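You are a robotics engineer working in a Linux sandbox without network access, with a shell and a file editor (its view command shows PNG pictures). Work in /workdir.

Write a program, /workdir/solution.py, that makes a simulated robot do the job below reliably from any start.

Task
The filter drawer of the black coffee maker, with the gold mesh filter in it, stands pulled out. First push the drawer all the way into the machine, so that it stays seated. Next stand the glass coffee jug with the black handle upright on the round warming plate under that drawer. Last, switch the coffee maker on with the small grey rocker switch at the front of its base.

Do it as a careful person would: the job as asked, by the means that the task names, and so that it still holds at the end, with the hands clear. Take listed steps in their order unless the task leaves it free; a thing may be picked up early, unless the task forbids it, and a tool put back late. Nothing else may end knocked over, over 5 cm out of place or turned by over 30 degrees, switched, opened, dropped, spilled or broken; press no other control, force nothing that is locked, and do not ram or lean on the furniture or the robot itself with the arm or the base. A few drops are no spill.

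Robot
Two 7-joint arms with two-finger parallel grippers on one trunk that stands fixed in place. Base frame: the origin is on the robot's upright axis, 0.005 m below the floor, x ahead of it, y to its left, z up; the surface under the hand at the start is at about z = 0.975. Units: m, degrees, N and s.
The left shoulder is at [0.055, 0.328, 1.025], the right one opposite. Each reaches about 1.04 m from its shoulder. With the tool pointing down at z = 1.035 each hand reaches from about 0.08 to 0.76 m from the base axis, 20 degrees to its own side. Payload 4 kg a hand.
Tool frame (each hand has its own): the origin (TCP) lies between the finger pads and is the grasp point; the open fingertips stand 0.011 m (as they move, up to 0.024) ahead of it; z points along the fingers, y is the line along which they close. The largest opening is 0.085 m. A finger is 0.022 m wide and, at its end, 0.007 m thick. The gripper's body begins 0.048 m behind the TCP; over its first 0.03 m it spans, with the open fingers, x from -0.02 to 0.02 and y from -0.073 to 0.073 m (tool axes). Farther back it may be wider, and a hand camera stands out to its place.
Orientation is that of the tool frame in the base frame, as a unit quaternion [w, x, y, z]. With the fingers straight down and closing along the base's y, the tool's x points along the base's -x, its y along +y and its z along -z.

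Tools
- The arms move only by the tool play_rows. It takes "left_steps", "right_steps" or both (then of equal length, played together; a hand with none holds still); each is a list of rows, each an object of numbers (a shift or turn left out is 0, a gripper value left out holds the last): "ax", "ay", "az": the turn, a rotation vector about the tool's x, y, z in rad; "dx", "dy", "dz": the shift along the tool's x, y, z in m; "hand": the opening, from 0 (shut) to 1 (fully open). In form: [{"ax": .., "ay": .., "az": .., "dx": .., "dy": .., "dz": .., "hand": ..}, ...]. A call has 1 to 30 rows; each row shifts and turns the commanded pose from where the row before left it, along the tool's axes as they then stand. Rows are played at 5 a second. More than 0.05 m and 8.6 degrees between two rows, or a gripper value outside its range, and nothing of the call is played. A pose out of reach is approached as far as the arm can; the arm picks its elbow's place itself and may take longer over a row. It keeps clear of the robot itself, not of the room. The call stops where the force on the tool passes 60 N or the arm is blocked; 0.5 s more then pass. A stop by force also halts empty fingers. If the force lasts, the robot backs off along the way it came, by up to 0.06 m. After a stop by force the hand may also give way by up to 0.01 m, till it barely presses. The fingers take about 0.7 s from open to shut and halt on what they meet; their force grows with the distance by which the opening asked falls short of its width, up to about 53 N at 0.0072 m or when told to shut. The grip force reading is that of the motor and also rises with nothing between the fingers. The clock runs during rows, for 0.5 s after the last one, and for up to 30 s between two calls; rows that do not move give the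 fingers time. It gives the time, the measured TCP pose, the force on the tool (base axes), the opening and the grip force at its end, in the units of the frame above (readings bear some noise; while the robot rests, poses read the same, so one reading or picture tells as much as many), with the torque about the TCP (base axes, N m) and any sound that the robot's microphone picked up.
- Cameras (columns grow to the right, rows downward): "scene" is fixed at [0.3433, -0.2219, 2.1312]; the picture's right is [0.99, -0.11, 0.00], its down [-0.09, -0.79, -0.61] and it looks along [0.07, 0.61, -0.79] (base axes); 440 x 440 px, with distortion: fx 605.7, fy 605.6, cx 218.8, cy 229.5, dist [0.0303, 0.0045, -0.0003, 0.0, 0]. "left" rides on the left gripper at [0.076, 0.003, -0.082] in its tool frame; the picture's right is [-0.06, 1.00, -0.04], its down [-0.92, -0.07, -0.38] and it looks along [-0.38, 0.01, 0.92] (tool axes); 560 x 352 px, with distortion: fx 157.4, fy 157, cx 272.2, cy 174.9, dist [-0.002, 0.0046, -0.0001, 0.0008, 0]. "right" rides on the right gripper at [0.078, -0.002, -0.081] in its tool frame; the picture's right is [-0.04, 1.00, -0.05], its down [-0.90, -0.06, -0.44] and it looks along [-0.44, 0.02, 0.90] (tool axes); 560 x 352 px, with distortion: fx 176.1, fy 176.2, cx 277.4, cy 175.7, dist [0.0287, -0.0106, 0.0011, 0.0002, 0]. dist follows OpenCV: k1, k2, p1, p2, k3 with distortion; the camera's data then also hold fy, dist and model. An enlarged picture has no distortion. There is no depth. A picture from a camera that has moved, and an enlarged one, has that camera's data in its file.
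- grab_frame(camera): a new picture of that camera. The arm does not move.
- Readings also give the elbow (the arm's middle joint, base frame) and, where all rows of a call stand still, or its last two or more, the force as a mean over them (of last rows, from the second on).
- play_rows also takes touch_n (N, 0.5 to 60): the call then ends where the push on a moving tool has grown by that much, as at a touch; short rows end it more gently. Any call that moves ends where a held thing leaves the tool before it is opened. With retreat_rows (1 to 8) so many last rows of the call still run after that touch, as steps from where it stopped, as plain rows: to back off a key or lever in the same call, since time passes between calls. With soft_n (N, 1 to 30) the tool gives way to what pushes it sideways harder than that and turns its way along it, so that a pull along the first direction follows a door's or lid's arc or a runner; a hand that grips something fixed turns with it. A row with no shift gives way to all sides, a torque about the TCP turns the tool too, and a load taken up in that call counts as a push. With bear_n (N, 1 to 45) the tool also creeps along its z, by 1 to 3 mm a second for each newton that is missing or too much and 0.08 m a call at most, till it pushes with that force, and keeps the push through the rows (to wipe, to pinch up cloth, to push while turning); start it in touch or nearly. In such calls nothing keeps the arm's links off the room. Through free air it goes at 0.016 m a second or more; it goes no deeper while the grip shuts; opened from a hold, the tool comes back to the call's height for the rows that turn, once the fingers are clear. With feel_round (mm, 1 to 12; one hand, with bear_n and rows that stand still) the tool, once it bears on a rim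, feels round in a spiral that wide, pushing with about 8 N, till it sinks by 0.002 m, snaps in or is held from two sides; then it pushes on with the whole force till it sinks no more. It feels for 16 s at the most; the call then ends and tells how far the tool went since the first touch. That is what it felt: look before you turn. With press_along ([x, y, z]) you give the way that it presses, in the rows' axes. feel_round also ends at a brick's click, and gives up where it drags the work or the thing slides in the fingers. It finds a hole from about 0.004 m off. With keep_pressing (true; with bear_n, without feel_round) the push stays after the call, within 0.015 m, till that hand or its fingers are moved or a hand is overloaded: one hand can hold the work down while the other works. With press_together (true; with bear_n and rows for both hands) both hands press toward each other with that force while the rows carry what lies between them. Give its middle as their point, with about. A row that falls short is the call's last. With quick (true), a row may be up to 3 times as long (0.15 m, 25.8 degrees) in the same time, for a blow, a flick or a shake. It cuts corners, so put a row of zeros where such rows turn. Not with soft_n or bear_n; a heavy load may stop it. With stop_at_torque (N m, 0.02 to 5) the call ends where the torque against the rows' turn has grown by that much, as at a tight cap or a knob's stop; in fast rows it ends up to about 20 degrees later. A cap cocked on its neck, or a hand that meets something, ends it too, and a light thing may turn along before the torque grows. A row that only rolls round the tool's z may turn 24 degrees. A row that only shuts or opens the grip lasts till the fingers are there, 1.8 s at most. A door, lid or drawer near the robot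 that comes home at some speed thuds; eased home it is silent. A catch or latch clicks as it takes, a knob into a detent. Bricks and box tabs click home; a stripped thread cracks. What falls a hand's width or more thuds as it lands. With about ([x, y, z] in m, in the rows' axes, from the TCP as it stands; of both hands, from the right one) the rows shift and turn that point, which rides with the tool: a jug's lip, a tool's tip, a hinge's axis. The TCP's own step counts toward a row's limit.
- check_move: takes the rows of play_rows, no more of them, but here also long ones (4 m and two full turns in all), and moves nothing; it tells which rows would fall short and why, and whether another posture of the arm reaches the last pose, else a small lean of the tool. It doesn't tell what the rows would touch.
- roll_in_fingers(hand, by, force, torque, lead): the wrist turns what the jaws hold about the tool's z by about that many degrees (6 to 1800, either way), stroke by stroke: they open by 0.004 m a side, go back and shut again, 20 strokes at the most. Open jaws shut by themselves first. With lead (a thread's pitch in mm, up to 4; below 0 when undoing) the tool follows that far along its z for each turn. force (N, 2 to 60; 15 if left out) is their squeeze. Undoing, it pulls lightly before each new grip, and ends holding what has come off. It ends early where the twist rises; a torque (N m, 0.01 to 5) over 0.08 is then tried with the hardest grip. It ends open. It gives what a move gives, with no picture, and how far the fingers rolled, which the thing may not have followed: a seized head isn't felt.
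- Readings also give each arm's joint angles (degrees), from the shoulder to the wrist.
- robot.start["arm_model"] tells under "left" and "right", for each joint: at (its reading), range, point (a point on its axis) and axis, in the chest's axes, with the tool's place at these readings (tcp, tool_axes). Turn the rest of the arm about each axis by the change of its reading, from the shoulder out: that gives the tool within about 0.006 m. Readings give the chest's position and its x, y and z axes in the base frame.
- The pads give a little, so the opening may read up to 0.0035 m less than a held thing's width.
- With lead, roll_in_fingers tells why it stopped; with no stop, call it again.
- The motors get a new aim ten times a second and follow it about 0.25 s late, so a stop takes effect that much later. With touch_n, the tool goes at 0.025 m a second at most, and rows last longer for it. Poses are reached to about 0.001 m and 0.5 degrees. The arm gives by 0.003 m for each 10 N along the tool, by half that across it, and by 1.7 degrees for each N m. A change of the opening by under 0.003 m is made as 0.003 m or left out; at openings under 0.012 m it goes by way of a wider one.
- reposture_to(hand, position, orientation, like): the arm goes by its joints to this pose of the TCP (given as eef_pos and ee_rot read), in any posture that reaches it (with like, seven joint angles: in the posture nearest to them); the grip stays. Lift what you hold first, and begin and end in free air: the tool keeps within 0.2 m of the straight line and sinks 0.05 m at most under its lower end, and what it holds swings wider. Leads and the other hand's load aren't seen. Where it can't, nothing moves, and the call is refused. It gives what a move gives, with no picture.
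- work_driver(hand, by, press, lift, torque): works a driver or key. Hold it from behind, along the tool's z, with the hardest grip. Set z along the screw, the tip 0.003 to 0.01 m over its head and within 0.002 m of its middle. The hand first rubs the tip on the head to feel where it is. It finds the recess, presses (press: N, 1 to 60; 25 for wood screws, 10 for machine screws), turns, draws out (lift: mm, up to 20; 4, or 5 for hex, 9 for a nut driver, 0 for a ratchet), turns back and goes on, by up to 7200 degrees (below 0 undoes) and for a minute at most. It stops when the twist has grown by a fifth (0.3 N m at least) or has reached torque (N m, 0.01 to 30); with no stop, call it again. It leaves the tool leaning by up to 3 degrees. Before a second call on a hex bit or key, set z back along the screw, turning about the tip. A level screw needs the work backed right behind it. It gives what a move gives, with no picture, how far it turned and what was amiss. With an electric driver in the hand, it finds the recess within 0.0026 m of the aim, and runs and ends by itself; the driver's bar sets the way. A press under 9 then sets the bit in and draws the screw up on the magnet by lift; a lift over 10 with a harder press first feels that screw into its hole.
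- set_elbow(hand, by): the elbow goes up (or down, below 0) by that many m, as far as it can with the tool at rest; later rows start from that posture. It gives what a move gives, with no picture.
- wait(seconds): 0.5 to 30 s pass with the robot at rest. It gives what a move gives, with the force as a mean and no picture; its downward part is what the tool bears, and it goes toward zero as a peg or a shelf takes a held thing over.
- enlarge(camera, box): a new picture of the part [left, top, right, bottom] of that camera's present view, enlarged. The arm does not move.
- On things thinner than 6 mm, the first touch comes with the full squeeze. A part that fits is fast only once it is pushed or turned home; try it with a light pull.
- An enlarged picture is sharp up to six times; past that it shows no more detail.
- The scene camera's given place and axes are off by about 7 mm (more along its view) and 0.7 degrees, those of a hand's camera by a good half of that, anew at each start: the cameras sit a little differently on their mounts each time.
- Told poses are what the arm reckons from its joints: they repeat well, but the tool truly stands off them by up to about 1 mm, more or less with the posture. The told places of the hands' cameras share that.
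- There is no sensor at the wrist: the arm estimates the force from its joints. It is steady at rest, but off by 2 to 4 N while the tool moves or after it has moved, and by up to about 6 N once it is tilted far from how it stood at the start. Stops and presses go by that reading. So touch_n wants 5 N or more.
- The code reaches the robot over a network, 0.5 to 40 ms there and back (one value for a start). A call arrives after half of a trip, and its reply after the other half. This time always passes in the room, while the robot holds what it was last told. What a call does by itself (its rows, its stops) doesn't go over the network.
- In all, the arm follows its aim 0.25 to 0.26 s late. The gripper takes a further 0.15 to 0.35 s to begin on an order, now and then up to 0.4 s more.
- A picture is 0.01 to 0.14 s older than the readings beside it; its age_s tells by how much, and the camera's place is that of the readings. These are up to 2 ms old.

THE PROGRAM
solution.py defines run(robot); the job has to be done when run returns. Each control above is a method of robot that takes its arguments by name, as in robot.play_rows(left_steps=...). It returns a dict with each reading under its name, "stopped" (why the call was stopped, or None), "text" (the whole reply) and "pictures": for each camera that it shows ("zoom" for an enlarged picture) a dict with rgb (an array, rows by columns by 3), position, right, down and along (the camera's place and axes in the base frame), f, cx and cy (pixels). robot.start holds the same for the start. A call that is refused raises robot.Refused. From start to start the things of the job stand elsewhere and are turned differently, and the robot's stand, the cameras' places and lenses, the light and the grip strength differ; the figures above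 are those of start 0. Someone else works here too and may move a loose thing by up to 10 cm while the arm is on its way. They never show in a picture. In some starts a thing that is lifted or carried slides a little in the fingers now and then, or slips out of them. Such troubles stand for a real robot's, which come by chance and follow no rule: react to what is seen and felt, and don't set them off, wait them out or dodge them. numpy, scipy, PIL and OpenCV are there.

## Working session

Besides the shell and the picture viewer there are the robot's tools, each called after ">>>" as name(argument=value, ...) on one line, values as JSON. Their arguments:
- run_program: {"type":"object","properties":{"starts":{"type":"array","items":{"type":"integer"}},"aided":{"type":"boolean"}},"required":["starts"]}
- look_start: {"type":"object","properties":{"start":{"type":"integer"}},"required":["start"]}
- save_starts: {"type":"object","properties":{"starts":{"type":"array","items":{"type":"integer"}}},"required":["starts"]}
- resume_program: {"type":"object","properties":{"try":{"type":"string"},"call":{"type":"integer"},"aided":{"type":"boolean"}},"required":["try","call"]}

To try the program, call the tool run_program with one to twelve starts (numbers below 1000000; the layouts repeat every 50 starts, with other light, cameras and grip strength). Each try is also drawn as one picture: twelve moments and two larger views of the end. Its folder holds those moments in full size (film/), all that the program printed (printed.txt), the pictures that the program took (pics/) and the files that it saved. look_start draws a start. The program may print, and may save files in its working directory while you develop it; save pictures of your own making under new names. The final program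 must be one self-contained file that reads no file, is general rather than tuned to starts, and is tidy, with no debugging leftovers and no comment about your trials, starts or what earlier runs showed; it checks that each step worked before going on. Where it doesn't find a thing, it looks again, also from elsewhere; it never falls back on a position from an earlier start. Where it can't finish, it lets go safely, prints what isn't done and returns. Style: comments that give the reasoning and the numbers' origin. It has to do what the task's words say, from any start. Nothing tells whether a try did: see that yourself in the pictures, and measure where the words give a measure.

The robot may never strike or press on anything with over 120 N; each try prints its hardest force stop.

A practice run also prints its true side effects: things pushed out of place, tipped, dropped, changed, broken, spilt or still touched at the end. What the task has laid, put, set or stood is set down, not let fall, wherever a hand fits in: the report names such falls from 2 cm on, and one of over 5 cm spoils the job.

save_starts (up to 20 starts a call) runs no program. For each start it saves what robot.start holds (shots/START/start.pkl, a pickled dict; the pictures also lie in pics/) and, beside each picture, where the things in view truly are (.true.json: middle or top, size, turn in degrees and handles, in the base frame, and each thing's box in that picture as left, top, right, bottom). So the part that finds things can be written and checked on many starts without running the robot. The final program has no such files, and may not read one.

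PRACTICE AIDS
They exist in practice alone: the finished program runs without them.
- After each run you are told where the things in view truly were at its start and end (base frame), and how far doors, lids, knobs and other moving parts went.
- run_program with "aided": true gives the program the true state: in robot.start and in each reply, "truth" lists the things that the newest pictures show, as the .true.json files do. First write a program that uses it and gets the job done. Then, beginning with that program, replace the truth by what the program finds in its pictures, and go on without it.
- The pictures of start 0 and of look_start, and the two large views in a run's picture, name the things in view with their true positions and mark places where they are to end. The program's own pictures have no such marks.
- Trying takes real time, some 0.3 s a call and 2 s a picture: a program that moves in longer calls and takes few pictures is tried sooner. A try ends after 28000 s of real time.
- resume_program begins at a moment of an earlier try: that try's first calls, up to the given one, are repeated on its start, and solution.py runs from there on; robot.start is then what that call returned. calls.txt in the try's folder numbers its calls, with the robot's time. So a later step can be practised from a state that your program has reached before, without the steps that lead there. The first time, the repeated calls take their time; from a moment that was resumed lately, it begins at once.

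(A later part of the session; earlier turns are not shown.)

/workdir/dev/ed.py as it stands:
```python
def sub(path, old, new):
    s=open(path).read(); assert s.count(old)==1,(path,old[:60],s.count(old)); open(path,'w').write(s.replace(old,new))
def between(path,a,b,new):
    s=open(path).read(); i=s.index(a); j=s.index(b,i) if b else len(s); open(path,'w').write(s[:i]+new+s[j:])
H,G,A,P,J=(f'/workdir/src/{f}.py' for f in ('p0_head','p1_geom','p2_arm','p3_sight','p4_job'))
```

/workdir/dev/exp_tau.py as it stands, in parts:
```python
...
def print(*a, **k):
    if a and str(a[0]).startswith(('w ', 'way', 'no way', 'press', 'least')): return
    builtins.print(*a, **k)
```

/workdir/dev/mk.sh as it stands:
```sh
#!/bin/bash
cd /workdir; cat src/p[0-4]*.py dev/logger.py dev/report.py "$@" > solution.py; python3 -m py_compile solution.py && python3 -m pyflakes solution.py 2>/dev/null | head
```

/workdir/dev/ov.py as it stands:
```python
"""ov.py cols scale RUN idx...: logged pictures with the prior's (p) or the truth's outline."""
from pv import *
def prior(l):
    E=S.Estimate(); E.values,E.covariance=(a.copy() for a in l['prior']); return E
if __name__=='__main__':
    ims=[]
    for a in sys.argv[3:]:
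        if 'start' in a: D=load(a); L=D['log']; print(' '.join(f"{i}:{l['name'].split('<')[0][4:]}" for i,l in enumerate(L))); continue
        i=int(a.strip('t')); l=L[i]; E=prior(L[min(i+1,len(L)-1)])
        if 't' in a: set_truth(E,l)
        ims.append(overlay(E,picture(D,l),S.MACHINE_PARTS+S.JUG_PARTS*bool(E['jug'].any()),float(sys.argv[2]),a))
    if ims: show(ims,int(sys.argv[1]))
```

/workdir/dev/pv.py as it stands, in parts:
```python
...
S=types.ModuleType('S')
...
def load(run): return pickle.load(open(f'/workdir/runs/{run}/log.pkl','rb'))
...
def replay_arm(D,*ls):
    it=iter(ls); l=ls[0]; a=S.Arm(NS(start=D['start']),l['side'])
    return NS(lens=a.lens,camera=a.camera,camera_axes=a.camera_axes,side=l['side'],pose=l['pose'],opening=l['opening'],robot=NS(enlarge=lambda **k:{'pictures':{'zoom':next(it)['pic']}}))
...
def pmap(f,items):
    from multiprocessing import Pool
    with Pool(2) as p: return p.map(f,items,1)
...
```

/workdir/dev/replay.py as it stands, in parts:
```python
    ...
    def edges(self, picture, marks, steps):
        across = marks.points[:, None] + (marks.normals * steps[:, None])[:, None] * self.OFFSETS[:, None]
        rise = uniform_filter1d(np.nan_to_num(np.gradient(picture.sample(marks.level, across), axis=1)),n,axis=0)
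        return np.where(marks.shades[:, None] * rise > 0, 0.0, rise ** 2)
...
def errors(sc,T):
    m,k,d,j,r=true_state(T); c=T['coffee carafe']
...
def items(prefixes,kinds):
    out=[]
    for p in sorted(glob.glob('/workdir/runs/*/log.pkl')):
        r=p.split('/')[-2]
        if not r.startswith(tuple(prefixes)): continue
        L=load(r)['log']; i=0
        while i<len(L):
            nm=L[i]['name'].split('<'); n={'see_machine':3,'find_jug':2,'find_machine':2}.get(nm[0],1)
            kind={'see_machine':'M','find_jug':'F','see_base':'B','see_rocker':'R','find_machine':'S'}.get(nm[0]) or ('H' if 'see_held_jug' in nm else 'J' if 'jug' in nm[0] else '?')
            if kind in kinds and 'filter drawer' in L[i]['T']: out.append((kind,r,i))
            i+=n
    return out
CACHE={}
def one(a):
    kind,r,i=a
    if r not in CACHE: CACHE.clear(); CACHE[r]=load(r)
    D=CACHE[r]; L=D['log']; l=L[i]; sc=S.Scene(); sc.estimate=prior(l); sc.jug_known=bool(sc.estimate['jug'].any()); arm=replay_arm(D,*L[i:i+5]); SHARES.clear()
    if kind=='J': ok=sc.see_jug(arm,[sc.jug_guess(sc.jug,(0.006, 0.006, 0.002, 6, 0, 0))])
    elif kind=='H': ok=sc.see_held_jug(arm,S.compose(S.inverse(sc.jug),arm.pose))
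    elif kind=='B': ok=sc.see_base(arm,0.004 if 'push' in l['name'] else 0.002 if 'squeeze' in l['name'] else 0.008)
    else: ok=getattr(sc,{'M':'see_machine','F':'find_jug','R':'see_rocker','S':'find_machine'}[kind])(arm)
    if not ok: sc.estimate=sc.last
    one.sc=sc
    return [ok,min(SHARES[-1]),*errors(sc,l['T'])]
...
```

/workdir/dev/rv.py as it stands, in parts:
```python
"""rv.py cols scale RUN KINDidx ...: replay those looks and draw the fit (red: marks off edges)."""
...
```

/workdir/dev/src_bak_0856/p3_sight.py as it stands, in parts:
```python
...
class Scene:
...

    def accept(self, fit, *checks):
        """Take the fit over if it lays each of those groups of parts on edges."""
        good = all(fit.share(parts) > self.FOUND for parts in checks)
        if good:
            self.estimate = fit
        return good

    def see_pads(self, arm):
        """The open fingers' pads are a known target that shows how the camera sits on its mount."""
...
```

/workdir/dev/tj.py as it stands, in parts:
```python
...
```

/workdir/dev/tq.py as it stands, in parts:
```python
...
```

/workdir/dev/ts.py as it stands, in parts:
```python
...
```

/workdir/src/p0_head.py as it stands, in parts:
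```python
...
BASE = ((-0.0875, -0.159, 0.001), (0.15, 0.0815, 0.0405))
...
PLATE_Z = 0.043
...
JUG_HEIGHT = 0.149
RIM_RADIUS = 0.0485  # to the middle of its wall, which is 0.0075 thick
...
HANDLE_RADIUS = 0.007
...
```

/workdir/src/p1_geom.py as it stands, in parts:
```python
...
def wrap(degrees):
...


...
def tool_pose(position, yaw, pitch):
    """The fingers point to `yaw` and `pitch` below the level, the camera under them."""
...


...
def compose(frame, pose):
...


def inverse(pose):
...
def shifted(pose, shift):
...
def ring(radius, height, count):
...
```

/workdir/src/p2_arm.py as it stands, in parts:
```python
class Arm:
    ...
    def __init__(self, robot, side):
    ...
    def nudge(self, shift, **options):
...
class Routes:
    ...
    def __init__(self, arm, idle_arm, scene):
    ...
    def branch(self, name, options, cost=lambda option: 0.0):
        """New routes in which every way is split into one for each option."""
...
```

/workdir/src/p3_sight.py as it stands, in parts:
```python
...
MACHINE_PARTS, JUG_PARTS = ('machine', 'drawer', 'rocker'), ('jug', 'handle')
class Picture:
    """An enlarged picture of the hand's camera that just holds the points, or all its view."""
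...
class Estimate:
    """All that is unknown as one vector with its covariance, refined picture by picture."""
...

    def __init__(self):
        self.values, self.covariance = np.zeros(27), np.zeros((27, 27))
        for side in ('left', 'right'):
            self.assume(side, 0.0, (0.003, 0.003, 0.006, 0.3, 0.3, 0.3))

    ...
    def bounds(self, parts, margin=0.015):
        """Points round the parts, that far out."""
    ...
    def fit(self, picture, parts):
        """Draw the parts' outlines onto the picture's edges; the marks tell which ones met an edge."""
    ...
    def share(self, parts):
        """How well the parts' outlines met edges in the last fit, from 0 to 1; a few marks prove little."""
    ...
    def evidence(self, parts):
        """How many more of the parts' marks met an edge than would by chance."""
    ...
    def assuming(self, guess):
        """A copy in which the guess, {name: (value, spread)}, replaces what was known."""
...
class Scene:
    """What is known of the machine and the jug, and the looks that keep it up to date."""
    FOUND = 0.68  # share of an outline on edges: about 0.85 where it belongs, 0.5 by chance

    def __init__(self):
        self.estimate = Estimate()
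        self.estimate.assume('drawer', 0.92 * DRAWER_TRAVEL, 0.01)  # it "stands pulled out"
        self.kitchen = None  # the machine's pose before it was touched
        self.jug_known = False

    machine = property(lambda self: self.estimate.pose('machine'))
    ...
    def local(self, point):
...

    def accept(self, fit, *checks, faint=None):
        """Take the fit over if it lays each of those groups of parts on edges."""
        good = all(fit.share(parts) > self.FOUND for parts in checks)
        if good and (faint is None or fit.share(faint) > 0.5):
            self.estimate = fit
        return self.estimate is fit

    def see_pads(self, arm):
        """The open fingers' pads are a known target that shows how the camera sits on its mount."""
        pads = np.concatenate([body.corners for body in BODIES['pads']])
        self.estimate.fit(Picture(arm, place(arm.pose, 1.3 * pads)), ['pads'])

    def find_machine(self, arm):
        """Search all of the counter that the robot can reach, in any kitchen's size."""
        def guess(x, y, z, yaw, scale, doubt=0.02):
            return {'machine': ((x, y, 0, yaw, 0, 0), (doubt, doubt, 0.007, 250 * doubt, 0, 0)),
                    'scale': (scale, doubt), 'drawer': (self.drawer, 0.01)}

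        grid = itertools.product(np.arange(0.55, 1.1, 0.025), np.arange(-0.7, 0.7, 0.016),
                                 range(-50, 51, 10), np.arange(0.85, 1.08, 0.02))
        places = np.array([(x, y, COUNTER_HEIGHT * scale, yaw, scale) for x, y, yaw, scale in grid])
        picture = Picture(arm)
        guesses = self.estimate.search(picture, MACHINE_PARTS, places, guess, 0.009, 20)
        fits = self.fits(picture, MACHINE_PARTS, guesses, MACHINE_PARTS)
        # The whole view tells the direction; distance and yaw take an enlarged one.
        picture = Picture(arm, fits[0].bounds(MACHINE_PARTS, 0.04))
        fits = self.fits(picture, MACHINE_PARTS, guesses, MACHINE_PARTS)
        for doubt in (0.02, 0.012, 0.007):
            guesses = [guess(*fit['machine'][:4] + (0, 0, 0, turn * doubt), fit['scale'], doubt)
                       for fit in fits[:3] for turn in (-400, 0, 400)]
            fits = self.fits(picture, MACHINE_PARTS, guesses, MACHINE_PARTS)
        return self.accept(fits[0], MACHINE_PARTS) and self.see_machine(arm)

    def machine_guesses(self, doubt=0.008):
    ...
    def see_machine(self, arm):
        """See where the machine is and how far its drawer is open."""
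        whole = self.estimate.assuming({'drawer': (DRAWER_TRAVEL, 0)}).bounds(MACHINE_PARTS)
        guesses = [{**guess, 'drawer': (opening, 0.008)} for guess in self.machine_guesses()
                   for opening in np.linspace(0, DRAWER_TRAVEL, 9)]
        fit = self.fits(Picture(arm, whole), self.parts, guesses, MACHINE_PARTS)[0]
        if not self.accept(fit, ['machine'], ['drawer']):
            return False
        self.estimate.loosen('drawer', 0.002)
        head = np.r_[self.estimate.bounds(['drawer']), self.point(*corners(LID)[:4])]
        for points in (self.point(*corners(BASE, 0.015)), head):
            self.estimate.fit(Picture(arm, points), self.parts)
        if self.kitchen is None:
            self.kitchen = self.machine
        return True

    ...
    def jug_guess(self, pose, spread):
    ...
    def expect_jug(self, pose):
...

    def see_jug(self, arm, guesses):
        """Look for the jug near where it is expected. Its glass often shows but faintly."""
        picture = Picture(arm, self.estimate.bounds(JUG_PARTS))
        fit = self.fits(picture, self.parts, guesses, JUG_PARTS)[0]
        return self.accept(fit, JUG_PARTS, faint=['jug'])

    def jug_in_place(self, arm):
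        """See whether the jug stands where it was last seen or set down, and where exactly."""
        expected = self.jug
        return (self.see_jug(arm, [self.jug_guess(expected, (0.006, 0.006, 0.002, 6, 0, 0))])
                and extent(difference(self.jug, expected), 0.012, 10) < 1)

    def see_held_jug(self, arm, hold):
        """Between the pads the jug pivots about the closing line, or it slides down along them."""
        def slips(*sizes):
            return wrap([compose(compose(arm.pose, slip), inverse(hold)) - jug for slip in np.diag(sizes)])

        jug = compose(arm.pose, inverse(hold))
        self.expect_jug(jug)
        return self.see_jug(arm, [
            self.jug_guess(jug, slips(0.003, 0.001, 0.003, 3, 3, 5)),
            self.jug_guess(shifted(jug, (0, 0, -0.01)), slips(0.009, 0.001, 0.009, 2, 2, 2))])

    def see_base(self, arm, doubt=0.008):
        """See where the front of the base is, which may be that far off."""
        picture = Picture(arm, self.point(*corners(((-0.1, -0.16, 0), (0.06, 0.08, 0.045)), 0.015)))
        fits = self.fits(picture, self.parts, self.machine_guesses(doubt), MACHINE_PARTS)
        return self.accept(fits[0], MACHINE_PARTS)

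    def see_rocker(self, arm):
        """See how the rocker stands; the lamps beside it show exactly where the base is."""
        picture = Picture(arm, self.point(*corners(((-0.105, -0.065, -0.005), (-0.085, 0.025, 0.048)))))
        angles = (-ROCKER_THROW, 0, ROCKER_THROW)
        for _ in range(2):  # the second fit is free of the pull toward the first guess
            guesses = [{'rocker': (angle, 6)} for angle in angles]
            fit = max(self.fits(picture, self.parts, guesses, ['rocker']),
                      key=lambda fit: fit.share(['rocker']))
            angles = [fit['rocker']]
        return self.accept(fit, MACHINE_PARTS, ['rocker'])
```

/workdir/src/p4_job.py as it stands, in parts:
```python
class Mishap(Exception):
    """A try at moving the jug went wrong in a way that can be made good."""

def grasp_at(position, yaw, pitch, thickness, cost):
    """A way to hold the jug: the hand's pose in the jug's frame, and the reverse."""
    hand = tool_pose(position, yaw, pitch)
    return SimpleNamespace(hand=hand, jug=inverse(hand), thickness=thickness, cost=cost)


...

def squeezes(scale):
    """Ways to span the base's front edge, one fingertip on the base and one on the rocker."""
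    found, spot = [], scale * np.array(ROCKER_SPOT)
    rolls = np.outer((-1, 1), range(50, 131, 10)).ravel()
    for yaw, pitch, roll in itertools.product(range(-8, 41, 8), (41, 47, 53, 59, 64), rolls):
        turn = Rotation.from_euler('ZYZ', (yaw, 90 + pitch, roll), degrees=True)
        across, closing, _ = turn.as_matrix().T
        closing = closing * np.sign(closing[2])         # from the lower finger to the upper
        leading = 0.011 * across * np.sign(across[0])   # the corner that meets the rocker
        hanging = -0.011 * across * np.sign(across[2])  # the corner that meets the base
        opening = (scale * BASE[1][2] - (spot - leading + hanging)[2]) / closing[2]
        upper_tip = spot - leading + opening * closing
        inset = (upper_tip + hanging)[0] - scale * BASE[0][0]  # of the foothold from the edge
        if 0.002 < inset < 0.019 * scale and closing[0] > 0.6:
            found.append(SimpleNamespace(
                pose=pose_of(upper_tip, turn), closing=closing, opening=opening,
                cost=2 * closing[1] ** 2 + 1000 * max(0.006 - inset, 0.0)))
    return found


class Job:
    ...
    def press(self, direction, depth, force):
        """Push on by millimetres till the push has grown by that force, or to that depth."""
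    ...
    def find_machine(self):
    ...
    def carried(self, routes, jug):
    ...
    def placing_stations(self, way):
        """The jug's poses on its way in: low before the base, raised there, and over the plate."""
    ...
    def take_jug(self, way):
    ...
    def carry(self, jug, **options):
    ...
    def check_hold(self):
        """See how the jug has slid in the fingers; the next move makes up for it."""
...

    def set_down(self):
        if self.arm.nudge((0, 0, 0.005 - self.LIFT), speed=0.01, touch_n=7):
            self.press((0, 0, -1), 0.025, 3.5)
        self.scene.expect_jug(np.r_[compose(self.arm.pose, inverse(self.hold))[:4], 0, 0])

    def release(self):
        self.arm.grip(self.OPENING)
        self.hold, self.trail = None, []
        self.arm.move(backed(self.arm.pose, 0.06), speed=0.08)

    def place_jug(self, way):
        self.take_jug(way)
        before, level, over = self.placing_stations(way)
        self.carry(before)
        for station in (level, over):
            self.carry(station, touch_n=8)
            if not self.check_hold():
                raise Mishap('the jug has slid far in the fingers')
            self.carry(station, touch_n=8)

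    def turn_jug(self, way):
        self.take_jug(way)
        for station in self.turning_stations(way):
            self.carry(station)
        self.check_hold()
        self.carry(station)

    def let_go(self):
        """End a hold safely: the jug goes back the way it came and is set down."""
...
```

View /workdir/dev/v.png

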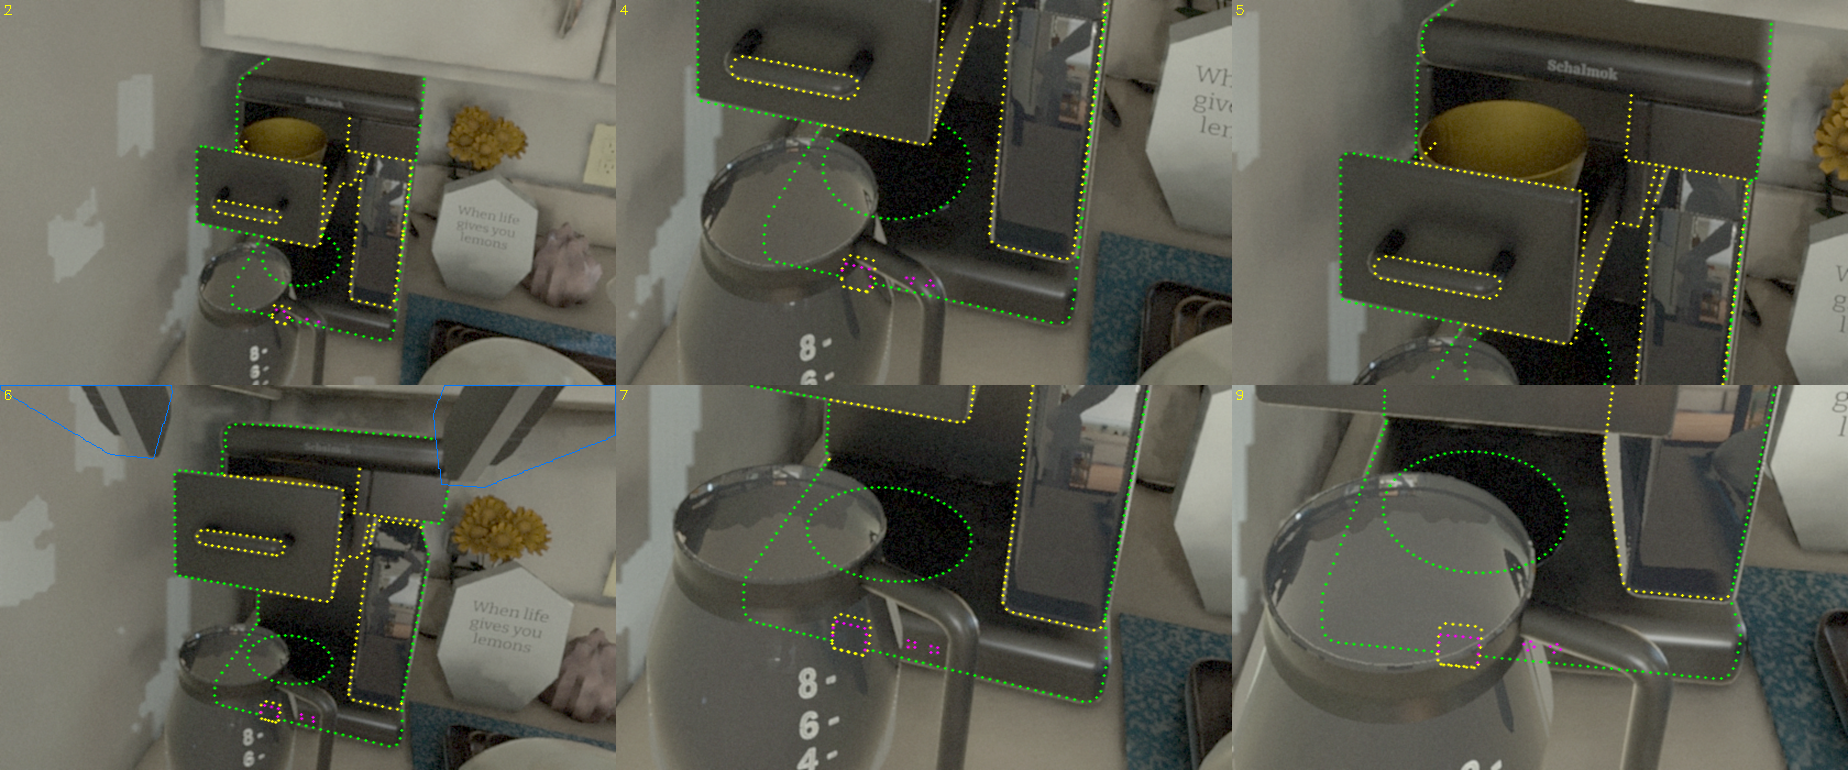

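```bash
cd /workdir/dev; export OMP_NUM_THREADS=1; timeout 200 python3 rv.py 3 1.1 033_start10 H23 H24 J25 J26 H31 J32| cut -c1-170; python3 tj.py 033_start10 56 96
```

```text
033_start10 H23 [ 1.    0.84  4.73 -0.44 -1.9   4.15 -0.49 12.   -7.34  0.47] {'handle': np.float32(0.91), 'machine': np.float32(0.79), 'jug': np.float32(0.72), 'rocker':
033_start10 H24 [  1.     0.8    4.68  -0.41  -1.98  10.42   0.6   12.   -22.51   0.06] {'handle': np.float32(0.83), 'machine': np.float32(0.92), 'jug': np.float32(0.73)}
033_start10 J25 [  1.     0.81   4.66  -0.4   -1.96  16.97  -0.25  12.   -17.43   0.  ] {'handle': np.float32(0.89), 'machine': np.float32(0.84), 'jug': np.float32(0.75)}
033_start10 J26 [  0.     0.64   4.49  -0.34  -1.9   22.37  -1.05  12.   -14.83   0.  ] {'handle': np.float32(0.87), 'machine': np.float32(0.83), 'jug': np.float32(0.5)}
033_start10 H31 [ 1.    0.92  4.52 -0.22 -2.14  3.56 -0.26 12.   -0.85  0.71] {'handle': np.float32(0.93), 'machine': np.float32(0.94), 'drawer': np.float32(0.65), 'jug':
033_start10 J32 [ 1.    0.68  4.53 -0.24 -2.13  9.22 -0.14 12.   22.72 -0.83] {'handle': np.float32(0.83), 'machine': np.float32(0.87), 'drawer': np.float32(0.78), 'jug':
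56 3 -363 -61 367 a 9 0 135 g0 w50.4 F 1 2 -1 j -173 0 1 -104 0 
57 7 -416 -159 241 a -31 0 160 g0 w50.4 F 1 1 1 j -173 0 1 -104 0 
58 9 -207 7 220 a 107 0 180 g0 w50.4 F 1 0 0 j -215 5 1 -104 0 
59 5 -289 -45 209 a 76 0 180 g0 w50.4 F 1 1 0 j -276 13 1 -105 0 
60 3 -289 -45 141 a 76 0 -180 g0 w50.4 F 1 1 2 j -276 13 1 -105 0 
61 3 -289 -45 141 a 76 0 -180 g87 w12.7 F 0 1 0 j -276 13 1 -104 0 
62 1 -289 -44 154 a 76 0 -180 g86 w12.7 F 1 0 2 j -276 14 11 -104 0 
63 6 -214 -109 165 a 76 0 -179 g86 w12.7 F 2 1 3 j -201 -51 21 -104 1 
64 4 -246 -94 166 a 53 1 -179 g87 w12.7 F 0 0 3 j -211 -46 21 -128 1 
65 4 -269 -65 165 a 28 1 -179 g86 w12.7 F 1 1 3 j -219 -36 20 -152 1 
66 2 -249 -55 165 a 29 0 -179 g87 w12.7 F 2 2 3 j -197 -27 21 -152 1 
67 2 -253 -59 184 a 28 1 -178 g86 w12.7 F 1 2 3 j -202 -32 35 -152 2 
68 4 -254 -59 176 a 28 1 -178 g86 w12.7 F -1 0 4 j -204 -32 28 -152 2 
69 1 -254 -59 174 a 28 1 -178 g87 w12.7 F 0 0 3 j -203 -32 27 -152 2 
70 1 -254 -60 174 a 28 1 -178 g87 w12.7 F 0 1 2 j -204 -32 26 -152 2 
71 1 -254 -59 172 a 28 1 -178 g86 w12.7 F 1 1 2 j -204 -32 25 -152 2 
72 1 -254 -60 171 a 28 1 -178 g87 w12.7 F 0 1 3 j -204 -32 24 -152 2 
73 1 -254 -59 170 a 28 1 -178 g87 w12.7 F 0 1 3 j -204 -32 23 -152 2 
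74 1 -253 -60 169 a 28 1 -178 g86 w12.7 F 0 2 2 j -203 -32 22 -152 2 
75 1 -253 -60 168 a 28 1 -178 g87 w12.7 F 0 1 3 j -203 -32 21 -152 2 
76 1 -254 -59 166 a 28 1 -178 g87 w12.7 F 0 2 3 j -203 -32 20 -152 2 
77 1 -254 -60 166 a 28 1 -178 g86 w12.7 F 0 1 3 j -203 -32 19 -152 2 
78 1 -254 -60 164 a 28 1 -178 g87 w12.7 F 1 0 3 j -204 -32 18 -152 2 
79 1 -254 -60 164 a 28 1 -178 g87 w12.7 F 1 0 3 j -204 -32 17 -152 2 
80 1 -254 -60 162 a 28 1 -178 g87 w12.7 F 1 0 3 j -204 -32 16 -152 2 
81 1 -254 -60 161 a 28 1 -178 g87 w12.7 F 1 0 3 j -204 -32 15 -152 2 
82 1 -255 -60 160 a 28 1 -178 g87 w12.7 F 1 0 4 j -204 -32 14 -152 2 
83 1 -255 -60 159 a 28 1 -178 g86 w12.7 F 0 1 4 j -204 -32 13 -152 2 
84 1 -255 -60 158 a 28 1 -178 g86 w12.7 F 1 1 3 j -204 -32 12 -152 2 
85 1 -255 -60 157 a 28 1 -178 g87 w12.7 F 1 0 3 j -204 -32 11 -152 2 
86 1 -254 -60 155 a 28 1 -178 g86 w12.7 F 1 2 4 j -203 -32 10 -152 2 
87 1 -254 -60 154 a 28 1 -178 g86 w12.7 F 1 0 3 j -203 -32 9 -152 2 
88 1 -254 -60 153 a 28 1 -178 g86 w12.7 F 2 -1 3 j -204 -32 8 -152 2 
89 1 -254 -60 152 a 28 1 -178 g87 w12.7 F 2 0 2 j -204 -32 7 -152 2 
90 1 -254 -59 151 a 28 1 -178 g86 w12.7 F 2 1 2 j -204 -31 6 -152 2 
91 1 -255 -60 150 a 28 1 -178 g87 w12.7 F 2 1 1 j -204 -32 5 -152 2 
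92 1 -254 -59 149 a 28 1 -178 g87 w12.7 F 2 2 2 j -204 -31 4 -152 2 
93 1 -255 -59 148 a 28 1 -178 g87 w12.7 F 1 2 2 j -204 -31 3 -152 2 
94 3 -255 -59 148 a 28 1 -178 g0 w49.7 F 1 2 0 j -206 -33 1 -150 0 
95 4 -253 -59 216 a 28 0 -179 g0 w49.9 F 0 1 2 j -206 -33 1 -150 0 
```

View /workdir/dev/v.png

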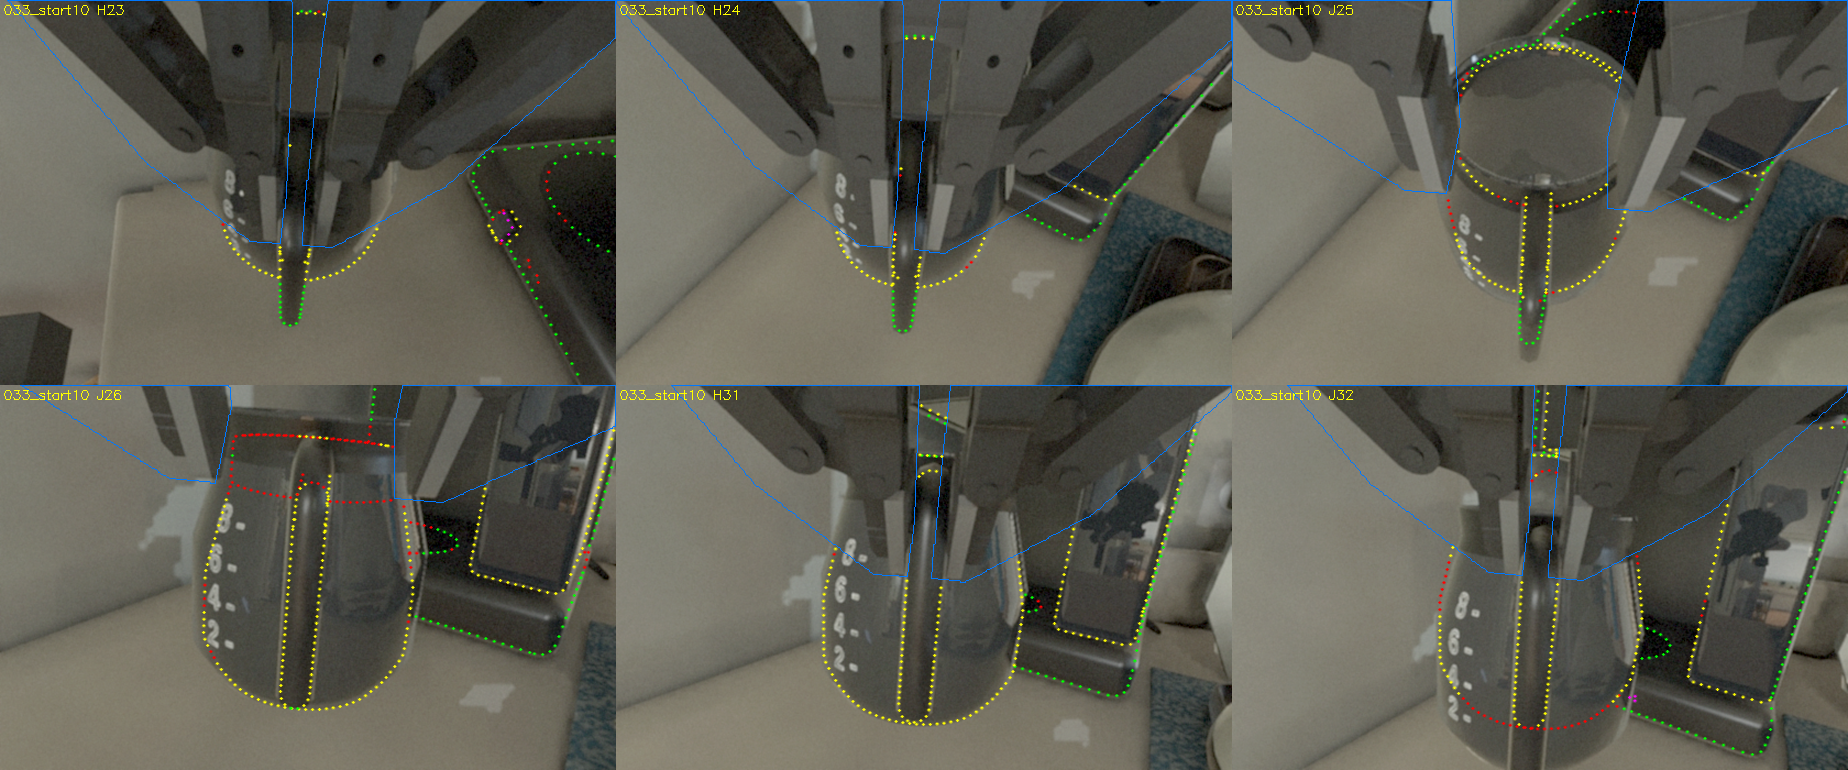

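```bash
cd /workdir/dev; export OMP_NUM_THREADS=1; python3 tj.py 033_start10 103 116; python3 tj.py 033_start6 58 70; cat > mg.py <<'EOF'
from replay import *
_f=S.Scene.fits; OUT=[]
def fits(self,picture,parts,guesses,judged):
    F=[self.estimate.assuming(g).fit(picture,parts) for g in guesses]; OUT[:]=[(f.evidence(judged),f.share(judged),f) for f in F]; return F
S.Scene.fits=fits
def g(a):
    one(a); l=CACHE[a[1]]['log'][a[2]]; sc=one.sc; r=[]
    for e,s,f in OUT: sc.estimate=f; r+=[e,s,errors(sc,l['T'])[6]]
    return r+[S.wrap(l['pose'][5]-90)]
I=items(['027','028','029','030','031','032','033'],'H'); R=np.array(pmap(g,I))
for a,r in zip(I,R):
    if abs(r[2]-r[5])>4 and (r[3]>r[0] or abs(r[2])>abs(r[5])): print(a[1],a[2],'p%.0f dE %.1f ds %.2f err stay %.0f slid %.0f'%(r[6],r[3]-r[0],r[4]-r[1],r[2],r[5]))
EOF
timeout 500 python3 mg.py
```

```text
103 2 -257 -42 207 a 29 1 135 g86 w13.2 F -1 3 2 j -198 -8 50 -151 0 
104 10 -83 -35 206 a 22 1 135 g87 w13.2 F 6 3 3 j -20 -8 49 -159 1 
105 1 -84 -34 207 a 22 0 135 g87 w13.2 F 5 3 1 j -21 -8 50 -159 0 
106 15 -263 -71 168 a 30 0 135 g86 w13.2 F 0 2 2 j -204 -35 16 -150 0 
107 4 -263 -69 160 a 30 0 135 g87 w13.2 F 0 1 1 j -204 -34 9 -150 0 
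108 1 -263 -70 159 a 30 0 135 g87 w13.2 F 0 2 1 j -204 -34 8 -150 0 
109 1 -263 -69 158 a 30 0 135 g87 w13.2 F 0 2 0 j -204 -34 7 -150 0 
110 1 -263 -69 156 a 30 0 135 g86 w13.2 F 0 3 2 j -204 -34 6 -150 0 
111 1 -263 -70 155 a 30 0 135 g87 w13.2 F 1 2 1 j -204 -35 4 -150 0 
112 1 -263 -70 154 a 30 0 135 g87 w13.2 F 0 0 2 j -204 -35 3 -150 0 
113 1 -263 -70 154 a 30 0 135 g87 w13.2 F 1 2 -1 j -206 -35 1 -150 1 
114 1 -263 -70 155 a 30 0 135 g87 w13.2 F 1 2 -3 j -210 -39 1 -150 0 
115 3 -263 -70 155 a 30 0 135 g0 w49.9 F 1 2 0 j -210 -39 1 -150 0 
58 4 -247 -25 161 a -150 0 179 g68 w12.8 F 2 0 2 j -204 0 0 -150 0 
59 3 -247 -25 161 a -150 0 179 g0 w49.9 F 2 0 1 j -202 0 0 -150 0 
60 4 -246 -26 229 a -150 0 179 g0 w49.9 F 1 1 2 j -202 0 0 -150 0 
61 28 -319 -67 168 a 30 0 129 g0 w49.9 F 1 3 -2 j -285 4 0 -150 0 
62 8 -418 -166 241 a 30 0 160 g0 w49.9 F 0 -1 1 j -285 4 0 -150 0 
63 8 -396 -57 173 a 29 0 135 g0 w49.9 F 3 2 -1 j -285 4 0 -150 0 
64 3 -353 -35 124 a 29 0 136 g0 w49.9 F 1 2 0 j -285 4 0 -150 0 
65 3 -353 -35 124 a 29 0 135 g68 w12.8 F 3 2 -1 j -285 4 0 -150 0 
66 1 -353 -34 138 a 30 0 135 g68 w12.8 F 1 2 3 j -286 5 12 -150 0 
67 3 -307 -38 138 a 30 0 136 g67 w12.8 F 1 2 3 j -240 1 12 -149 0 
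68 4 -269 -49 181 a 30 0 136 g67 w12.8 F 3 2 2 j -202 -10 48 -150 1 
69 1 -268 -49 183 a 30 0 135 g68 w12.8 F 2 3 2 j -200 -11 52 -150 0 
027_start27 20 p90 dE 19.8 ds 0.12 err stay -6 slid 0
028_start27 20 p90 dE 1.0 ds -0.06 err stay -0 slid -7
031_start10 23 p90 dE 2.3 ds -0.01 err stay -0 slid -12
031_start10 24 p90 dE 3.5 ds 0.02 err stay 0 slid -10
031_start6 37 p40 dE 16.7 ds 0.12 err stay 5 slid -1
031_start7 24 p90 dE 11.8 ds 0.07 err stay -10 slid -0
032_start7 23 p45 dE 25.1 ds 0.18 err stay 10 slid -1
032_start7 24 p41 dE -6.6 ds -0.02 err stay 9 slid 4
033_start1 20 p70 dE 16.4 ds 0.13 err stay 12 slid 0
033_start10 23 p90 dE 4.6 ds 0.03 err stay 0 slid -7
033_start10 24 p91 dE 4.6 ds 0.03 err stay -8 slid -23
033_start10 32 p46 dE 33.1 ds 0.21 err stay 19 slid 0
033_start6 20 p89 dE 0.9 ds 0.01 err stay -4 slid 1
033_start7 20 p90 dE 7.9 ds 0.05 err stay -5 slid 0
```

```bash
cd /workdir && cat > /tmp/e.py <<'EOF'
import sys; sys.path.insert(0,'/workdir/dev')
from ed import *
between(P,"    def see_jug(self","    def jug_in_place",'''    def see_jug(self, arm, *guesses):
        """Look for the jug near where it is expected. Its glass often shows but faintly.

        A later guess has to beat the first one by more marks than chance would give it.
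        """
        picture = Picture(arm, self.estimate.bounds(JUG_PARTS))
        fits = [self.estimate.assuming(guess).fit(picture, self.parts) for guess in guesses]
        best = max(fits, key=lambda fit: fit.evidence(JUG_PARTS) + 6.5 * (fit is fits[0]))
        return best.share(['jug']) > 0.5 and self.accept(best, JUG_PARTS)

''')
between(P,"    def accept(self","    def see_pads",'''    def accept(self, fit, *checks):
        """Take the fit over if it lays each of those groups of parts on edges."""
        good = all(fit.share(parts) > self.FOUND for parts in checks)
        if good:
            self.estimate = fit
        return good

''')
sub(P,"self.see_jug(arm, [self.jug_guess(expected, (0.006, 0.006, 0.002, 6, 0, 0))])","self.see_jug(arm, self.jug_guess(expected, (0.006, 0.006, 0.002, 6, 0, 0)))")
between(P,"        return self.see_jug(arm, [\n","    def see_base",'''        return self.see_jug(
            arm, self.jug_guess(jug, slips(0.003, 0.001, 0.003, 3, 3, 5)),
            self.jug_guess(shifted(jug, (0, 0, -0.01)), slips(0.009, 0.001, 0.009, 2, 2, 2)))

''')
between(J,"    def set_down(self):","    def release(self)",'''    def set_down(self):
        scene = self.scene
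        if self.arm.nudge((0, 0, 0.005 - self.LIFT), speed=0.01, touch_n=7):
            self.press((0, 0, -1), 0.025, 3.5)
        jug = compose(self.arm.pose, inverse(self.hold))
        x, y, _ = scene.local(jug[:3])
        scene.expect_jug(np.r_[scene.point(x, y, PLATE_Z if x > BASE[0][0] else 0), jug[3], 0, 0])

''')
between(J,"    def place_jug(self, way):","    def turn_jug(self",'''    def place_jug(self, way):
        self.take_jug(way)
        before, level, over = self.placing_stations(way)
        self.carry(before)
        self.carry(level, touch_n=8)
        if not self.check_hold():
            raise Mishap('the jug has slid far in the fingers')
        self.carry(level, touch_n=8)
        if np.linalg.norm((self.hold - way.grasp.hand)[:3]) > 0.005:
            routes = self.routes().branch('grasp', [grasp_at(self.hold)])
            if not self.carried(routes, lambda way: over).ways:
                raise Mishap('the jug has slid so far that the hand would meet the drawer')
        self.carry(over, touch_n=8)
        # Under the drawer there is no room to lift a jug that has slid; it is only centred.
        self.check_hold()
        self.carry(np.r_[over[:2], min(over[2], self.scene.jug[2]), over[3:]], touch_n=8)

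''')
between(J,"def grasp_at(","def squeezes(",'''def grasp_at(hand, thickness=None, cost=0.0):
    """A way to hold the jug: the hand's pose in the jug's frame, and the reverse."""
    return SimpleNamespace(hand=hand, jug=inverse(hand), thickness=thickness, cost=cost)


def placing_grasps(scale):
    """On the handle's bend, which can't pivot between the pads as a straight bar can.

    Steeper than 45 degrees the hand would not pass under the drawer's handle.
    """
    return [grasp_at(tool_pose(scale * np.array((0.105, 0.0, 0.125)), 180, pitch),
                     2 * HANDLE_RADIUS * scale, 0.02 * (45 - pitch))
            for pitch in (45, 39, 30, 20)]


def turning_grasps(scale):
    """From above: on the handle's top bar or, where the hand has no room there, on the rim."""
    bar = [grasp_at(tool_pose(scale * np.array((0.084, 0.0, 0.14)), yaw, pitch),
                    2 * HANDLE_RADIUS * scale, 0.02 * (90 - pitch))
           for yaw in (0, 180) for pitch in (90, 70, 55)]
    rim = [grasp_at(tool_pose(point, 30 * i + side, pitch), 0.007 * scale, 3 + 0.05 * (90 - pitch))
           for i, point in enumerate(scale * ring(RIM_RADIUS, JUG_HEIGHT + 0.002, 12)) if i
           for side in (-90, 90) for pitch in (90, 65, 45)]
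    return bar + rim + placing_grasps(scale)


''')
sub('/workdir/dev/replay.py',"sc.see_jug(arm,[sc.jug_guess(sc.jug,(0.006, 0.006, 0.002, 6, 0, 0))])","sc.see_jug(arm,sc.jug_guess(sc.jug,(0.006, 0.006, 0.002, 6, 0, 0)))")
sub('/workdir/dev/replay.py',"SHARES.clear()","SHARES[:]=[[0]]; sc.last=sc.estimate")
EOF
python3 /tmp/e.py; dev/mk.sh; cd dev; export OMP_NUM_THREADS=1; cat > null.py <<'EOF'
from replay import *
S.Scene.see_machine=lambda s,a:True
def g(a):
    r,mode=a; D=load(r); L=D['log']; i=[j for j,l in enumerate(L) if l['name'].startswith('find_machine')][0]; l=L[i]
    if mode=='flip':
        for x in L[i:i+2]: x['pic']['rgb']=np.ascontiguousarray(x['pic']['rgb'][::-1,::-1])
    sc=S.Scene(); sc.estimate=prior(l); SHARES.clear(); sc.find_machine(replay_arm(D,*L[i:i+2])); return SHARES[-1][0]
I=[('028_start37','')]+[(f'031_start{n}','flip') for n in(1,4,5,7,8)]+[('031_start10',''),('031_start7','')]
print(list(zip(I,pmap(g,I))))
EOF
timeout 500 python3 null.py
```

```text
[(('028_start37', ''), 0.77), (('031_start1', 'flip'), 0.57), (('031_start4', 'flip'), 0.52), (('031_start5', 'flip'), 0.5), (('031_start7', 'flip'), 0.57), (('031_start8', 'flip'), 0.6), (('031_start10', ''), 0.8), (('031_start7', ''), 0.89)]
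```

```bash
cd /workdir && cat > /tmp/e.py <<'EOF'
import sys; sys.path.insert(0,'/workdir/dev')
from ed import *
between(P,"    FOUND = 0.68","\n    def __init__(self):\n        self.estimate = Estimate()",'''    # The share of an outline that lies on edges is about 0.85 where it belongs, and up to 0.6
    # by chance. Less is asked of the machine, as the jug may hide a part of it.
    FOUND, MACHINE_FOUND = 0.7, 0.64
''')
sub(P,"    def accept(self, fit, *checks):","    def accept(self, fit, *checks, least=FOUND):")
sub(P,"fit.share(parts) > self.FOUND for","fit.share(parts) > least for")
sub(P,"return self.accept(fits[0], MACHINE_PARTS) and self.see_machine(arm)","return (self.accept(fits[0], MACHINE_PARTS, least=self.MACHINE_FOUND)\n                and self.see_machine(arm))")
sub(P,"self.accept(fit, ['machine'], ['drawer'])","self.accept(fit, ['machine'], ['drawer'], least=self.MACHINE_FOUND)")
sub(P,"        return self.accept(fits[0], MACHINE_PARTS)\n","        return self.accept(fits[0], MACHINE_PARTS, least=self.MACHINE_FOUND)\n")
sub(P,"self.accept(fit, MACHINE_PARTS, ['rocker'])","self.accept(fit, ['rocker'])")
EOF
python3 /tmp/e.py; dev/mk.sh
```

```text
(no output)
```

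>>> run_program(starts=[7,6], aided=true)

```text
start 7: the program ran to its end; ended at 206 s after 176 calls; force stops 0; side effects: none; picture: runs/034_start7/film.png
truly, at the start (base frame, m): filter drawer middle [0.657, 0.434, 1.082], slid to 0.1069 (shut 0.0, open 0.117); coffee carafe middle [0.516, 0.439, 0.922], turned -32.0 degrees; warming plate top [0.786, 0.424, 0.893], turned -94.0 degrees; coffee maker switch middle [0.702, 0.431, 0.874], turned to -12.0 degrees (shut -12.0, open 12.0); glass turntable plate middle [0.562, -0.045, 0.918], turned -94.0 degrees; glass turntable plate middle [0.562, -0.041, 0.909], turned -94.0 degrees; floral pot lid middle [0.564, 0.17, 0.95], turned -95.0 degrees; baking sheet middle [0.569, 0.046, 0.892], turned -93.0 degrees; baking sheet middle [0.569, 0.047, 0.88], turned -94.0 degrees; baking sheet middle [0.569, 0.052, 0.87], turned -96.0 degrees; drying mat middle [0.591, 0.027, 0.858], turned -94.0 degrees
truly, at the end (base frame, m): filter drawer middle [0.766, 0.428, 1.082], slid to 0.0 (shut 0.0, open 0.117); coffee carafe middle [0.769, 0.421, 0.959], turned -72.0 degrees; warming plate top [0.789, 0.426, 0.893], turned -95.0 degrees; coffee maker switch middle [0.705, 0.434, 0.875], turned to 12.0 degrees (shut -12.0, open 12.0); floral pot lid middle [0.564, 0.17, 0.95], turned -95.0 degrees; mesh coffee filter middle [0.787, 0.426, 1.095], turned -95.0 degrees; glass turntable plate middle [0.562, -0.045, 0.918], turned -94.0 degrees; glass turntable plate middle [0.562, -0.041, 0.909], turned -94.0 degrees; water tank middle [0.781, 0.318, 0.982], turned -95.0 degrees; baking sheet middle [0.569, 0.046, 0.892], turned -93.0 degrees; baking sheet middle [0.569, 0.047, 0.88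], turned -94.0 degrees; baking sheet middle [0.569, 0.052, 0.87], turned -96.0 degrees; coffee maker middle [0.816, 0.39, 1.015], turned -95.0 degrees; drying mat middle [0.591, 0.027, 0.858], turned -94.0 degrees; little wooden sign middle [0.81, 0.177, 0.945], turned -94.0 degrees
truly, parts that move: filter drawer slides from 0 (shut) to 117 (open) mm: 106.9 at the start, -0 to 106.9 on the way, 0 at the end; coffee maker switch turns from -12 (shut) to 12 (open) degrees: -12 at the start, -12 to 12 on the way, 12 at the end; towel drawer slides from 0 (shut) to 357 (open) mm: 0 at the start, 0 to 0 on the way, 0 at the end
M89 120/120; M89 120/120; M85 -1/0; - 
 turn -33 12mm p90 c2.5; 
 place 203 12mm p45 c3.8; R81 -12/-12; 
 sq c0.1 w23 16 149 -90; R85 12/12; M89 -1/0;

start 6: the program ran to its end; ended at 250 s after 186 calls; force stops 0; side effects: none; picture: runs/034_start6/film.png
truly, at the start (base frame, m): filter drawer middle [0.588, 0.469, 1.082], slid to 0.1073 (shut 0.0, open 0.117); coffee carafe middle [0.401, 0.474, 0.923], turned -47.0 degrees; warming plate top [0.718, 0.48, 0.895], turned -85.0 degrees; coffee maker switch middle [0.634, 0.473, 0.876], turned to -12.0 degrees (shut -12.0, open 12.0); mesh coffee filter middle [0.608, 0.471, 1.095], turned -85.0 degrees; glass turntable plate middle [0.575, -0.015, 0.921], turned -85.0 degrees; glass turntable plate middle [0.575, -0.012, 0.911], turned -85.0 degrees; floral pot lid middle [0.542, 0.197, 0.954], turned -85.0 degrees; baking sheet middle [0.567, 0.074, 0.894], turned -84.0 degrees; baking sheet middle [0.567, 0.077, 0.883], turned -85.0 degrees; baking sheet middle [0.567, 0.081, 0.872], turned -87.0 degrees; drying mat middle [0.591, 0.059, 0.86], turned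 -85.0 degrees; water tank middle [0.729, 0.373, 0.983], turned -85.0 degrees
truly, at the end (base frame, m): filter drawer middle [0.7, 0.48, 1.082], slid to 0.0 (shut 0.0, open 0.117); coffee carafe middle [0.703, 0.474, 0.96], turned -63.0 degrees; coffee maker switch middle [0.638, 0.477, 0.876], turned to 12.0 degrees (shut -12.0, open 12.0); floral pot lid middle [0.542, 0.197, 0.954], turned -85.0 degrees; mesh coffee filter middle [0.72, 0.481, 1.095], turned -87.0 degrees; glass turntable plate middle [0.575, -0.015, 0.921], turned -85.0 degrees; glass turntable plate middle [0.575, -0.012, 0.911], turned -85.0 degrees; water tank middle [0.73, 0.373, 0.983], turned -87.0 degrees; baking sheet middle [0.567, 0.074, 0.894], turned -84.0 degrees; baking sheet middle [0.567, 0.077, 0.883], turned -85.0 degrees; baking sheet middle [0.567, 0.081, 0.872], turned -87.0 degrees; drying mat middle [0.591, 0.059, 0.86], turned -85.0 degrees; coffee maker middle [0.754, 0.45, 1.016], turned -87.0 degrees; little wooden sign middle [0.782, 0.241, 0.948], turned -85.0 degrees
truly, parts that move: filter drawer slides from 0 (shut) to 117 (open) mm: 107.3 at the start, -0 to 107.3 on the way, 0 at the end; coffee maker switch turns from -12 (shut) to 12 (open) degrees: -12 at the start, -12 to 12 on the way, 12 at the end; cup cupboard left door turns from 0 (shut) to 86 (open) degrees: 0 at the start, 0 to 0 on the way, 0 at the end; towel drawer slides from 0 (shut) to 354 (open) mm: 0 at the start, 0 to 0 on the way, 0 at the end
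M88 121/122; M88 122/122; M90 -1/0; - 
 turn -8 12mm p90 c3.1; swing H87 5,0; STOP stopped in row 4 (left hand): the force on the tool changed ; 
 place 203 12mm p39 c2.9; R86 -10/-12; 
 sq c0.5 w23 24 149 -90; R83 6/5; 
 sq c0.5 w23 24 149 -90; B76; R87 13/12; M90 -1/0;
```

```bash
cd /workdir/dev && export OMP_NUM_THREADS=1; timeout 200 python3 ts.py 034
```

```text
034_start6
  w28 g2 B11 r-12 in-3.0 m2 | w25 g2 B12 r-12 in-2.9 m2 | w22 g4 B12 r-10 in5.4 m2 | w18 g0 B0 r11 in5.0 m2 | w18 g16 B10 r12 in4.9 m4
  w28 g2 B10 r5 in-4.0 m5 | w26 g3 B13 r5 in4.6 m5 | w23 g2 B14 r5 in-3.7 m5 | w19 g3 B15 r6 in4.3 m5 | w17 g18 B14 r12 in4.4 m5 | w16 g23 B14 r12 in3.7 m5
034_start7
  w28 g3 B14 r-12 in-0.7 m4 | w26 g2 B14 r-12 in5.1 m4 | w23 g2 B14 r-12 in-0.8 m4 | w18 g4 B15 r12 in-1.0 m4
```

```bash
cd /workdir/dev && export OMP_NUM_THREADS=1; python3 tq.py 034_start6 | sed -n '8,26p;44,60p'
```

```text
86 move  w28.4 g2 r-12 F 6 2 -12 up 7.1 17.2 lo -15.2 2.2 p58.1 
87 ask25 w24.9 g2 r-12 F 5 1 -12 up 7.0 17.4 lo -12.5 4.3 p58.2 
88 move  w24.9 g2 r-12 F 6 2 -12 up 7.2 17.4 lo -12.4 4.4 p58.3 
89 ask22 w22.4 g4 r-10 F 5 1 -12 up 7.0 17.5 lo -10.6 5.5 p57.7 
90 move  w22.4 g4 r-10 F 6 2 -12 up 6.9 17.4 lo -10.6 5.5 p57.9 
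91 ask19 w18.5 g0 r11 F 2 2 0 up 6.5 17.4 lo -8.0 7.5 p57.8 
92 move  w18.7 g1 r11 F 6 3 -2 up 7.0 17.4 lo -7.8 7.6 p58.1 
93 move  w18.7 g2 r11 F 6 4 -8 up 6.9 17.4 lo -7.8 7.5 p57.8 
94 move  w18.7 g1 r11 F 6 2 -9 up 6.5 17.5 lo -8.2 7.5 p57.6 
95 move  w18.7 g2 r11 F 6 2 -10 up 6.4 17.5 lo -8.2 7.4 p57.4 
96 ask16 w18.5 g16 r12 F 6 2 -10 up 6.5 17.5 lo -8.0 7.5 p57.3 
97 move  w17.6 g13 r12 F 6 1 -12 up 5.8 17.5 lo -7.7 7.6 p55.8 
98 move  w16.5 g0 r5 F 0 0 -2 up 6.1 20.3 lo -6.5 11.0 p55.7 
105 move  w31.7 g0 r5 F 2 2 0 up 6.0 23.1 lo -19.1 6.8 p59.0 
106 move  w31.7 g0 r5 F 2 1 0 up 5.8 22.9 lo -19.4 6.5 p58.8 
107 move  w31.7 g0 r5 F 2 2 1 up 5.7 17.9 lo -19.5 1.5 p58.8 
108 move  w31.7 g0 r5 F 5 2 -6 up 6.1 17.6 lo -19.1 1.1 p58.7 
109 move  w31.7 g2 r5 F 7 2 -10 up 6.1 17.4 lo -18.9 0.8 p58.4 
110 move  w31.7 g1 r5 F 7 2 -12 up 6.4 17.5 lo -18.6 0.8 p58.1 
```

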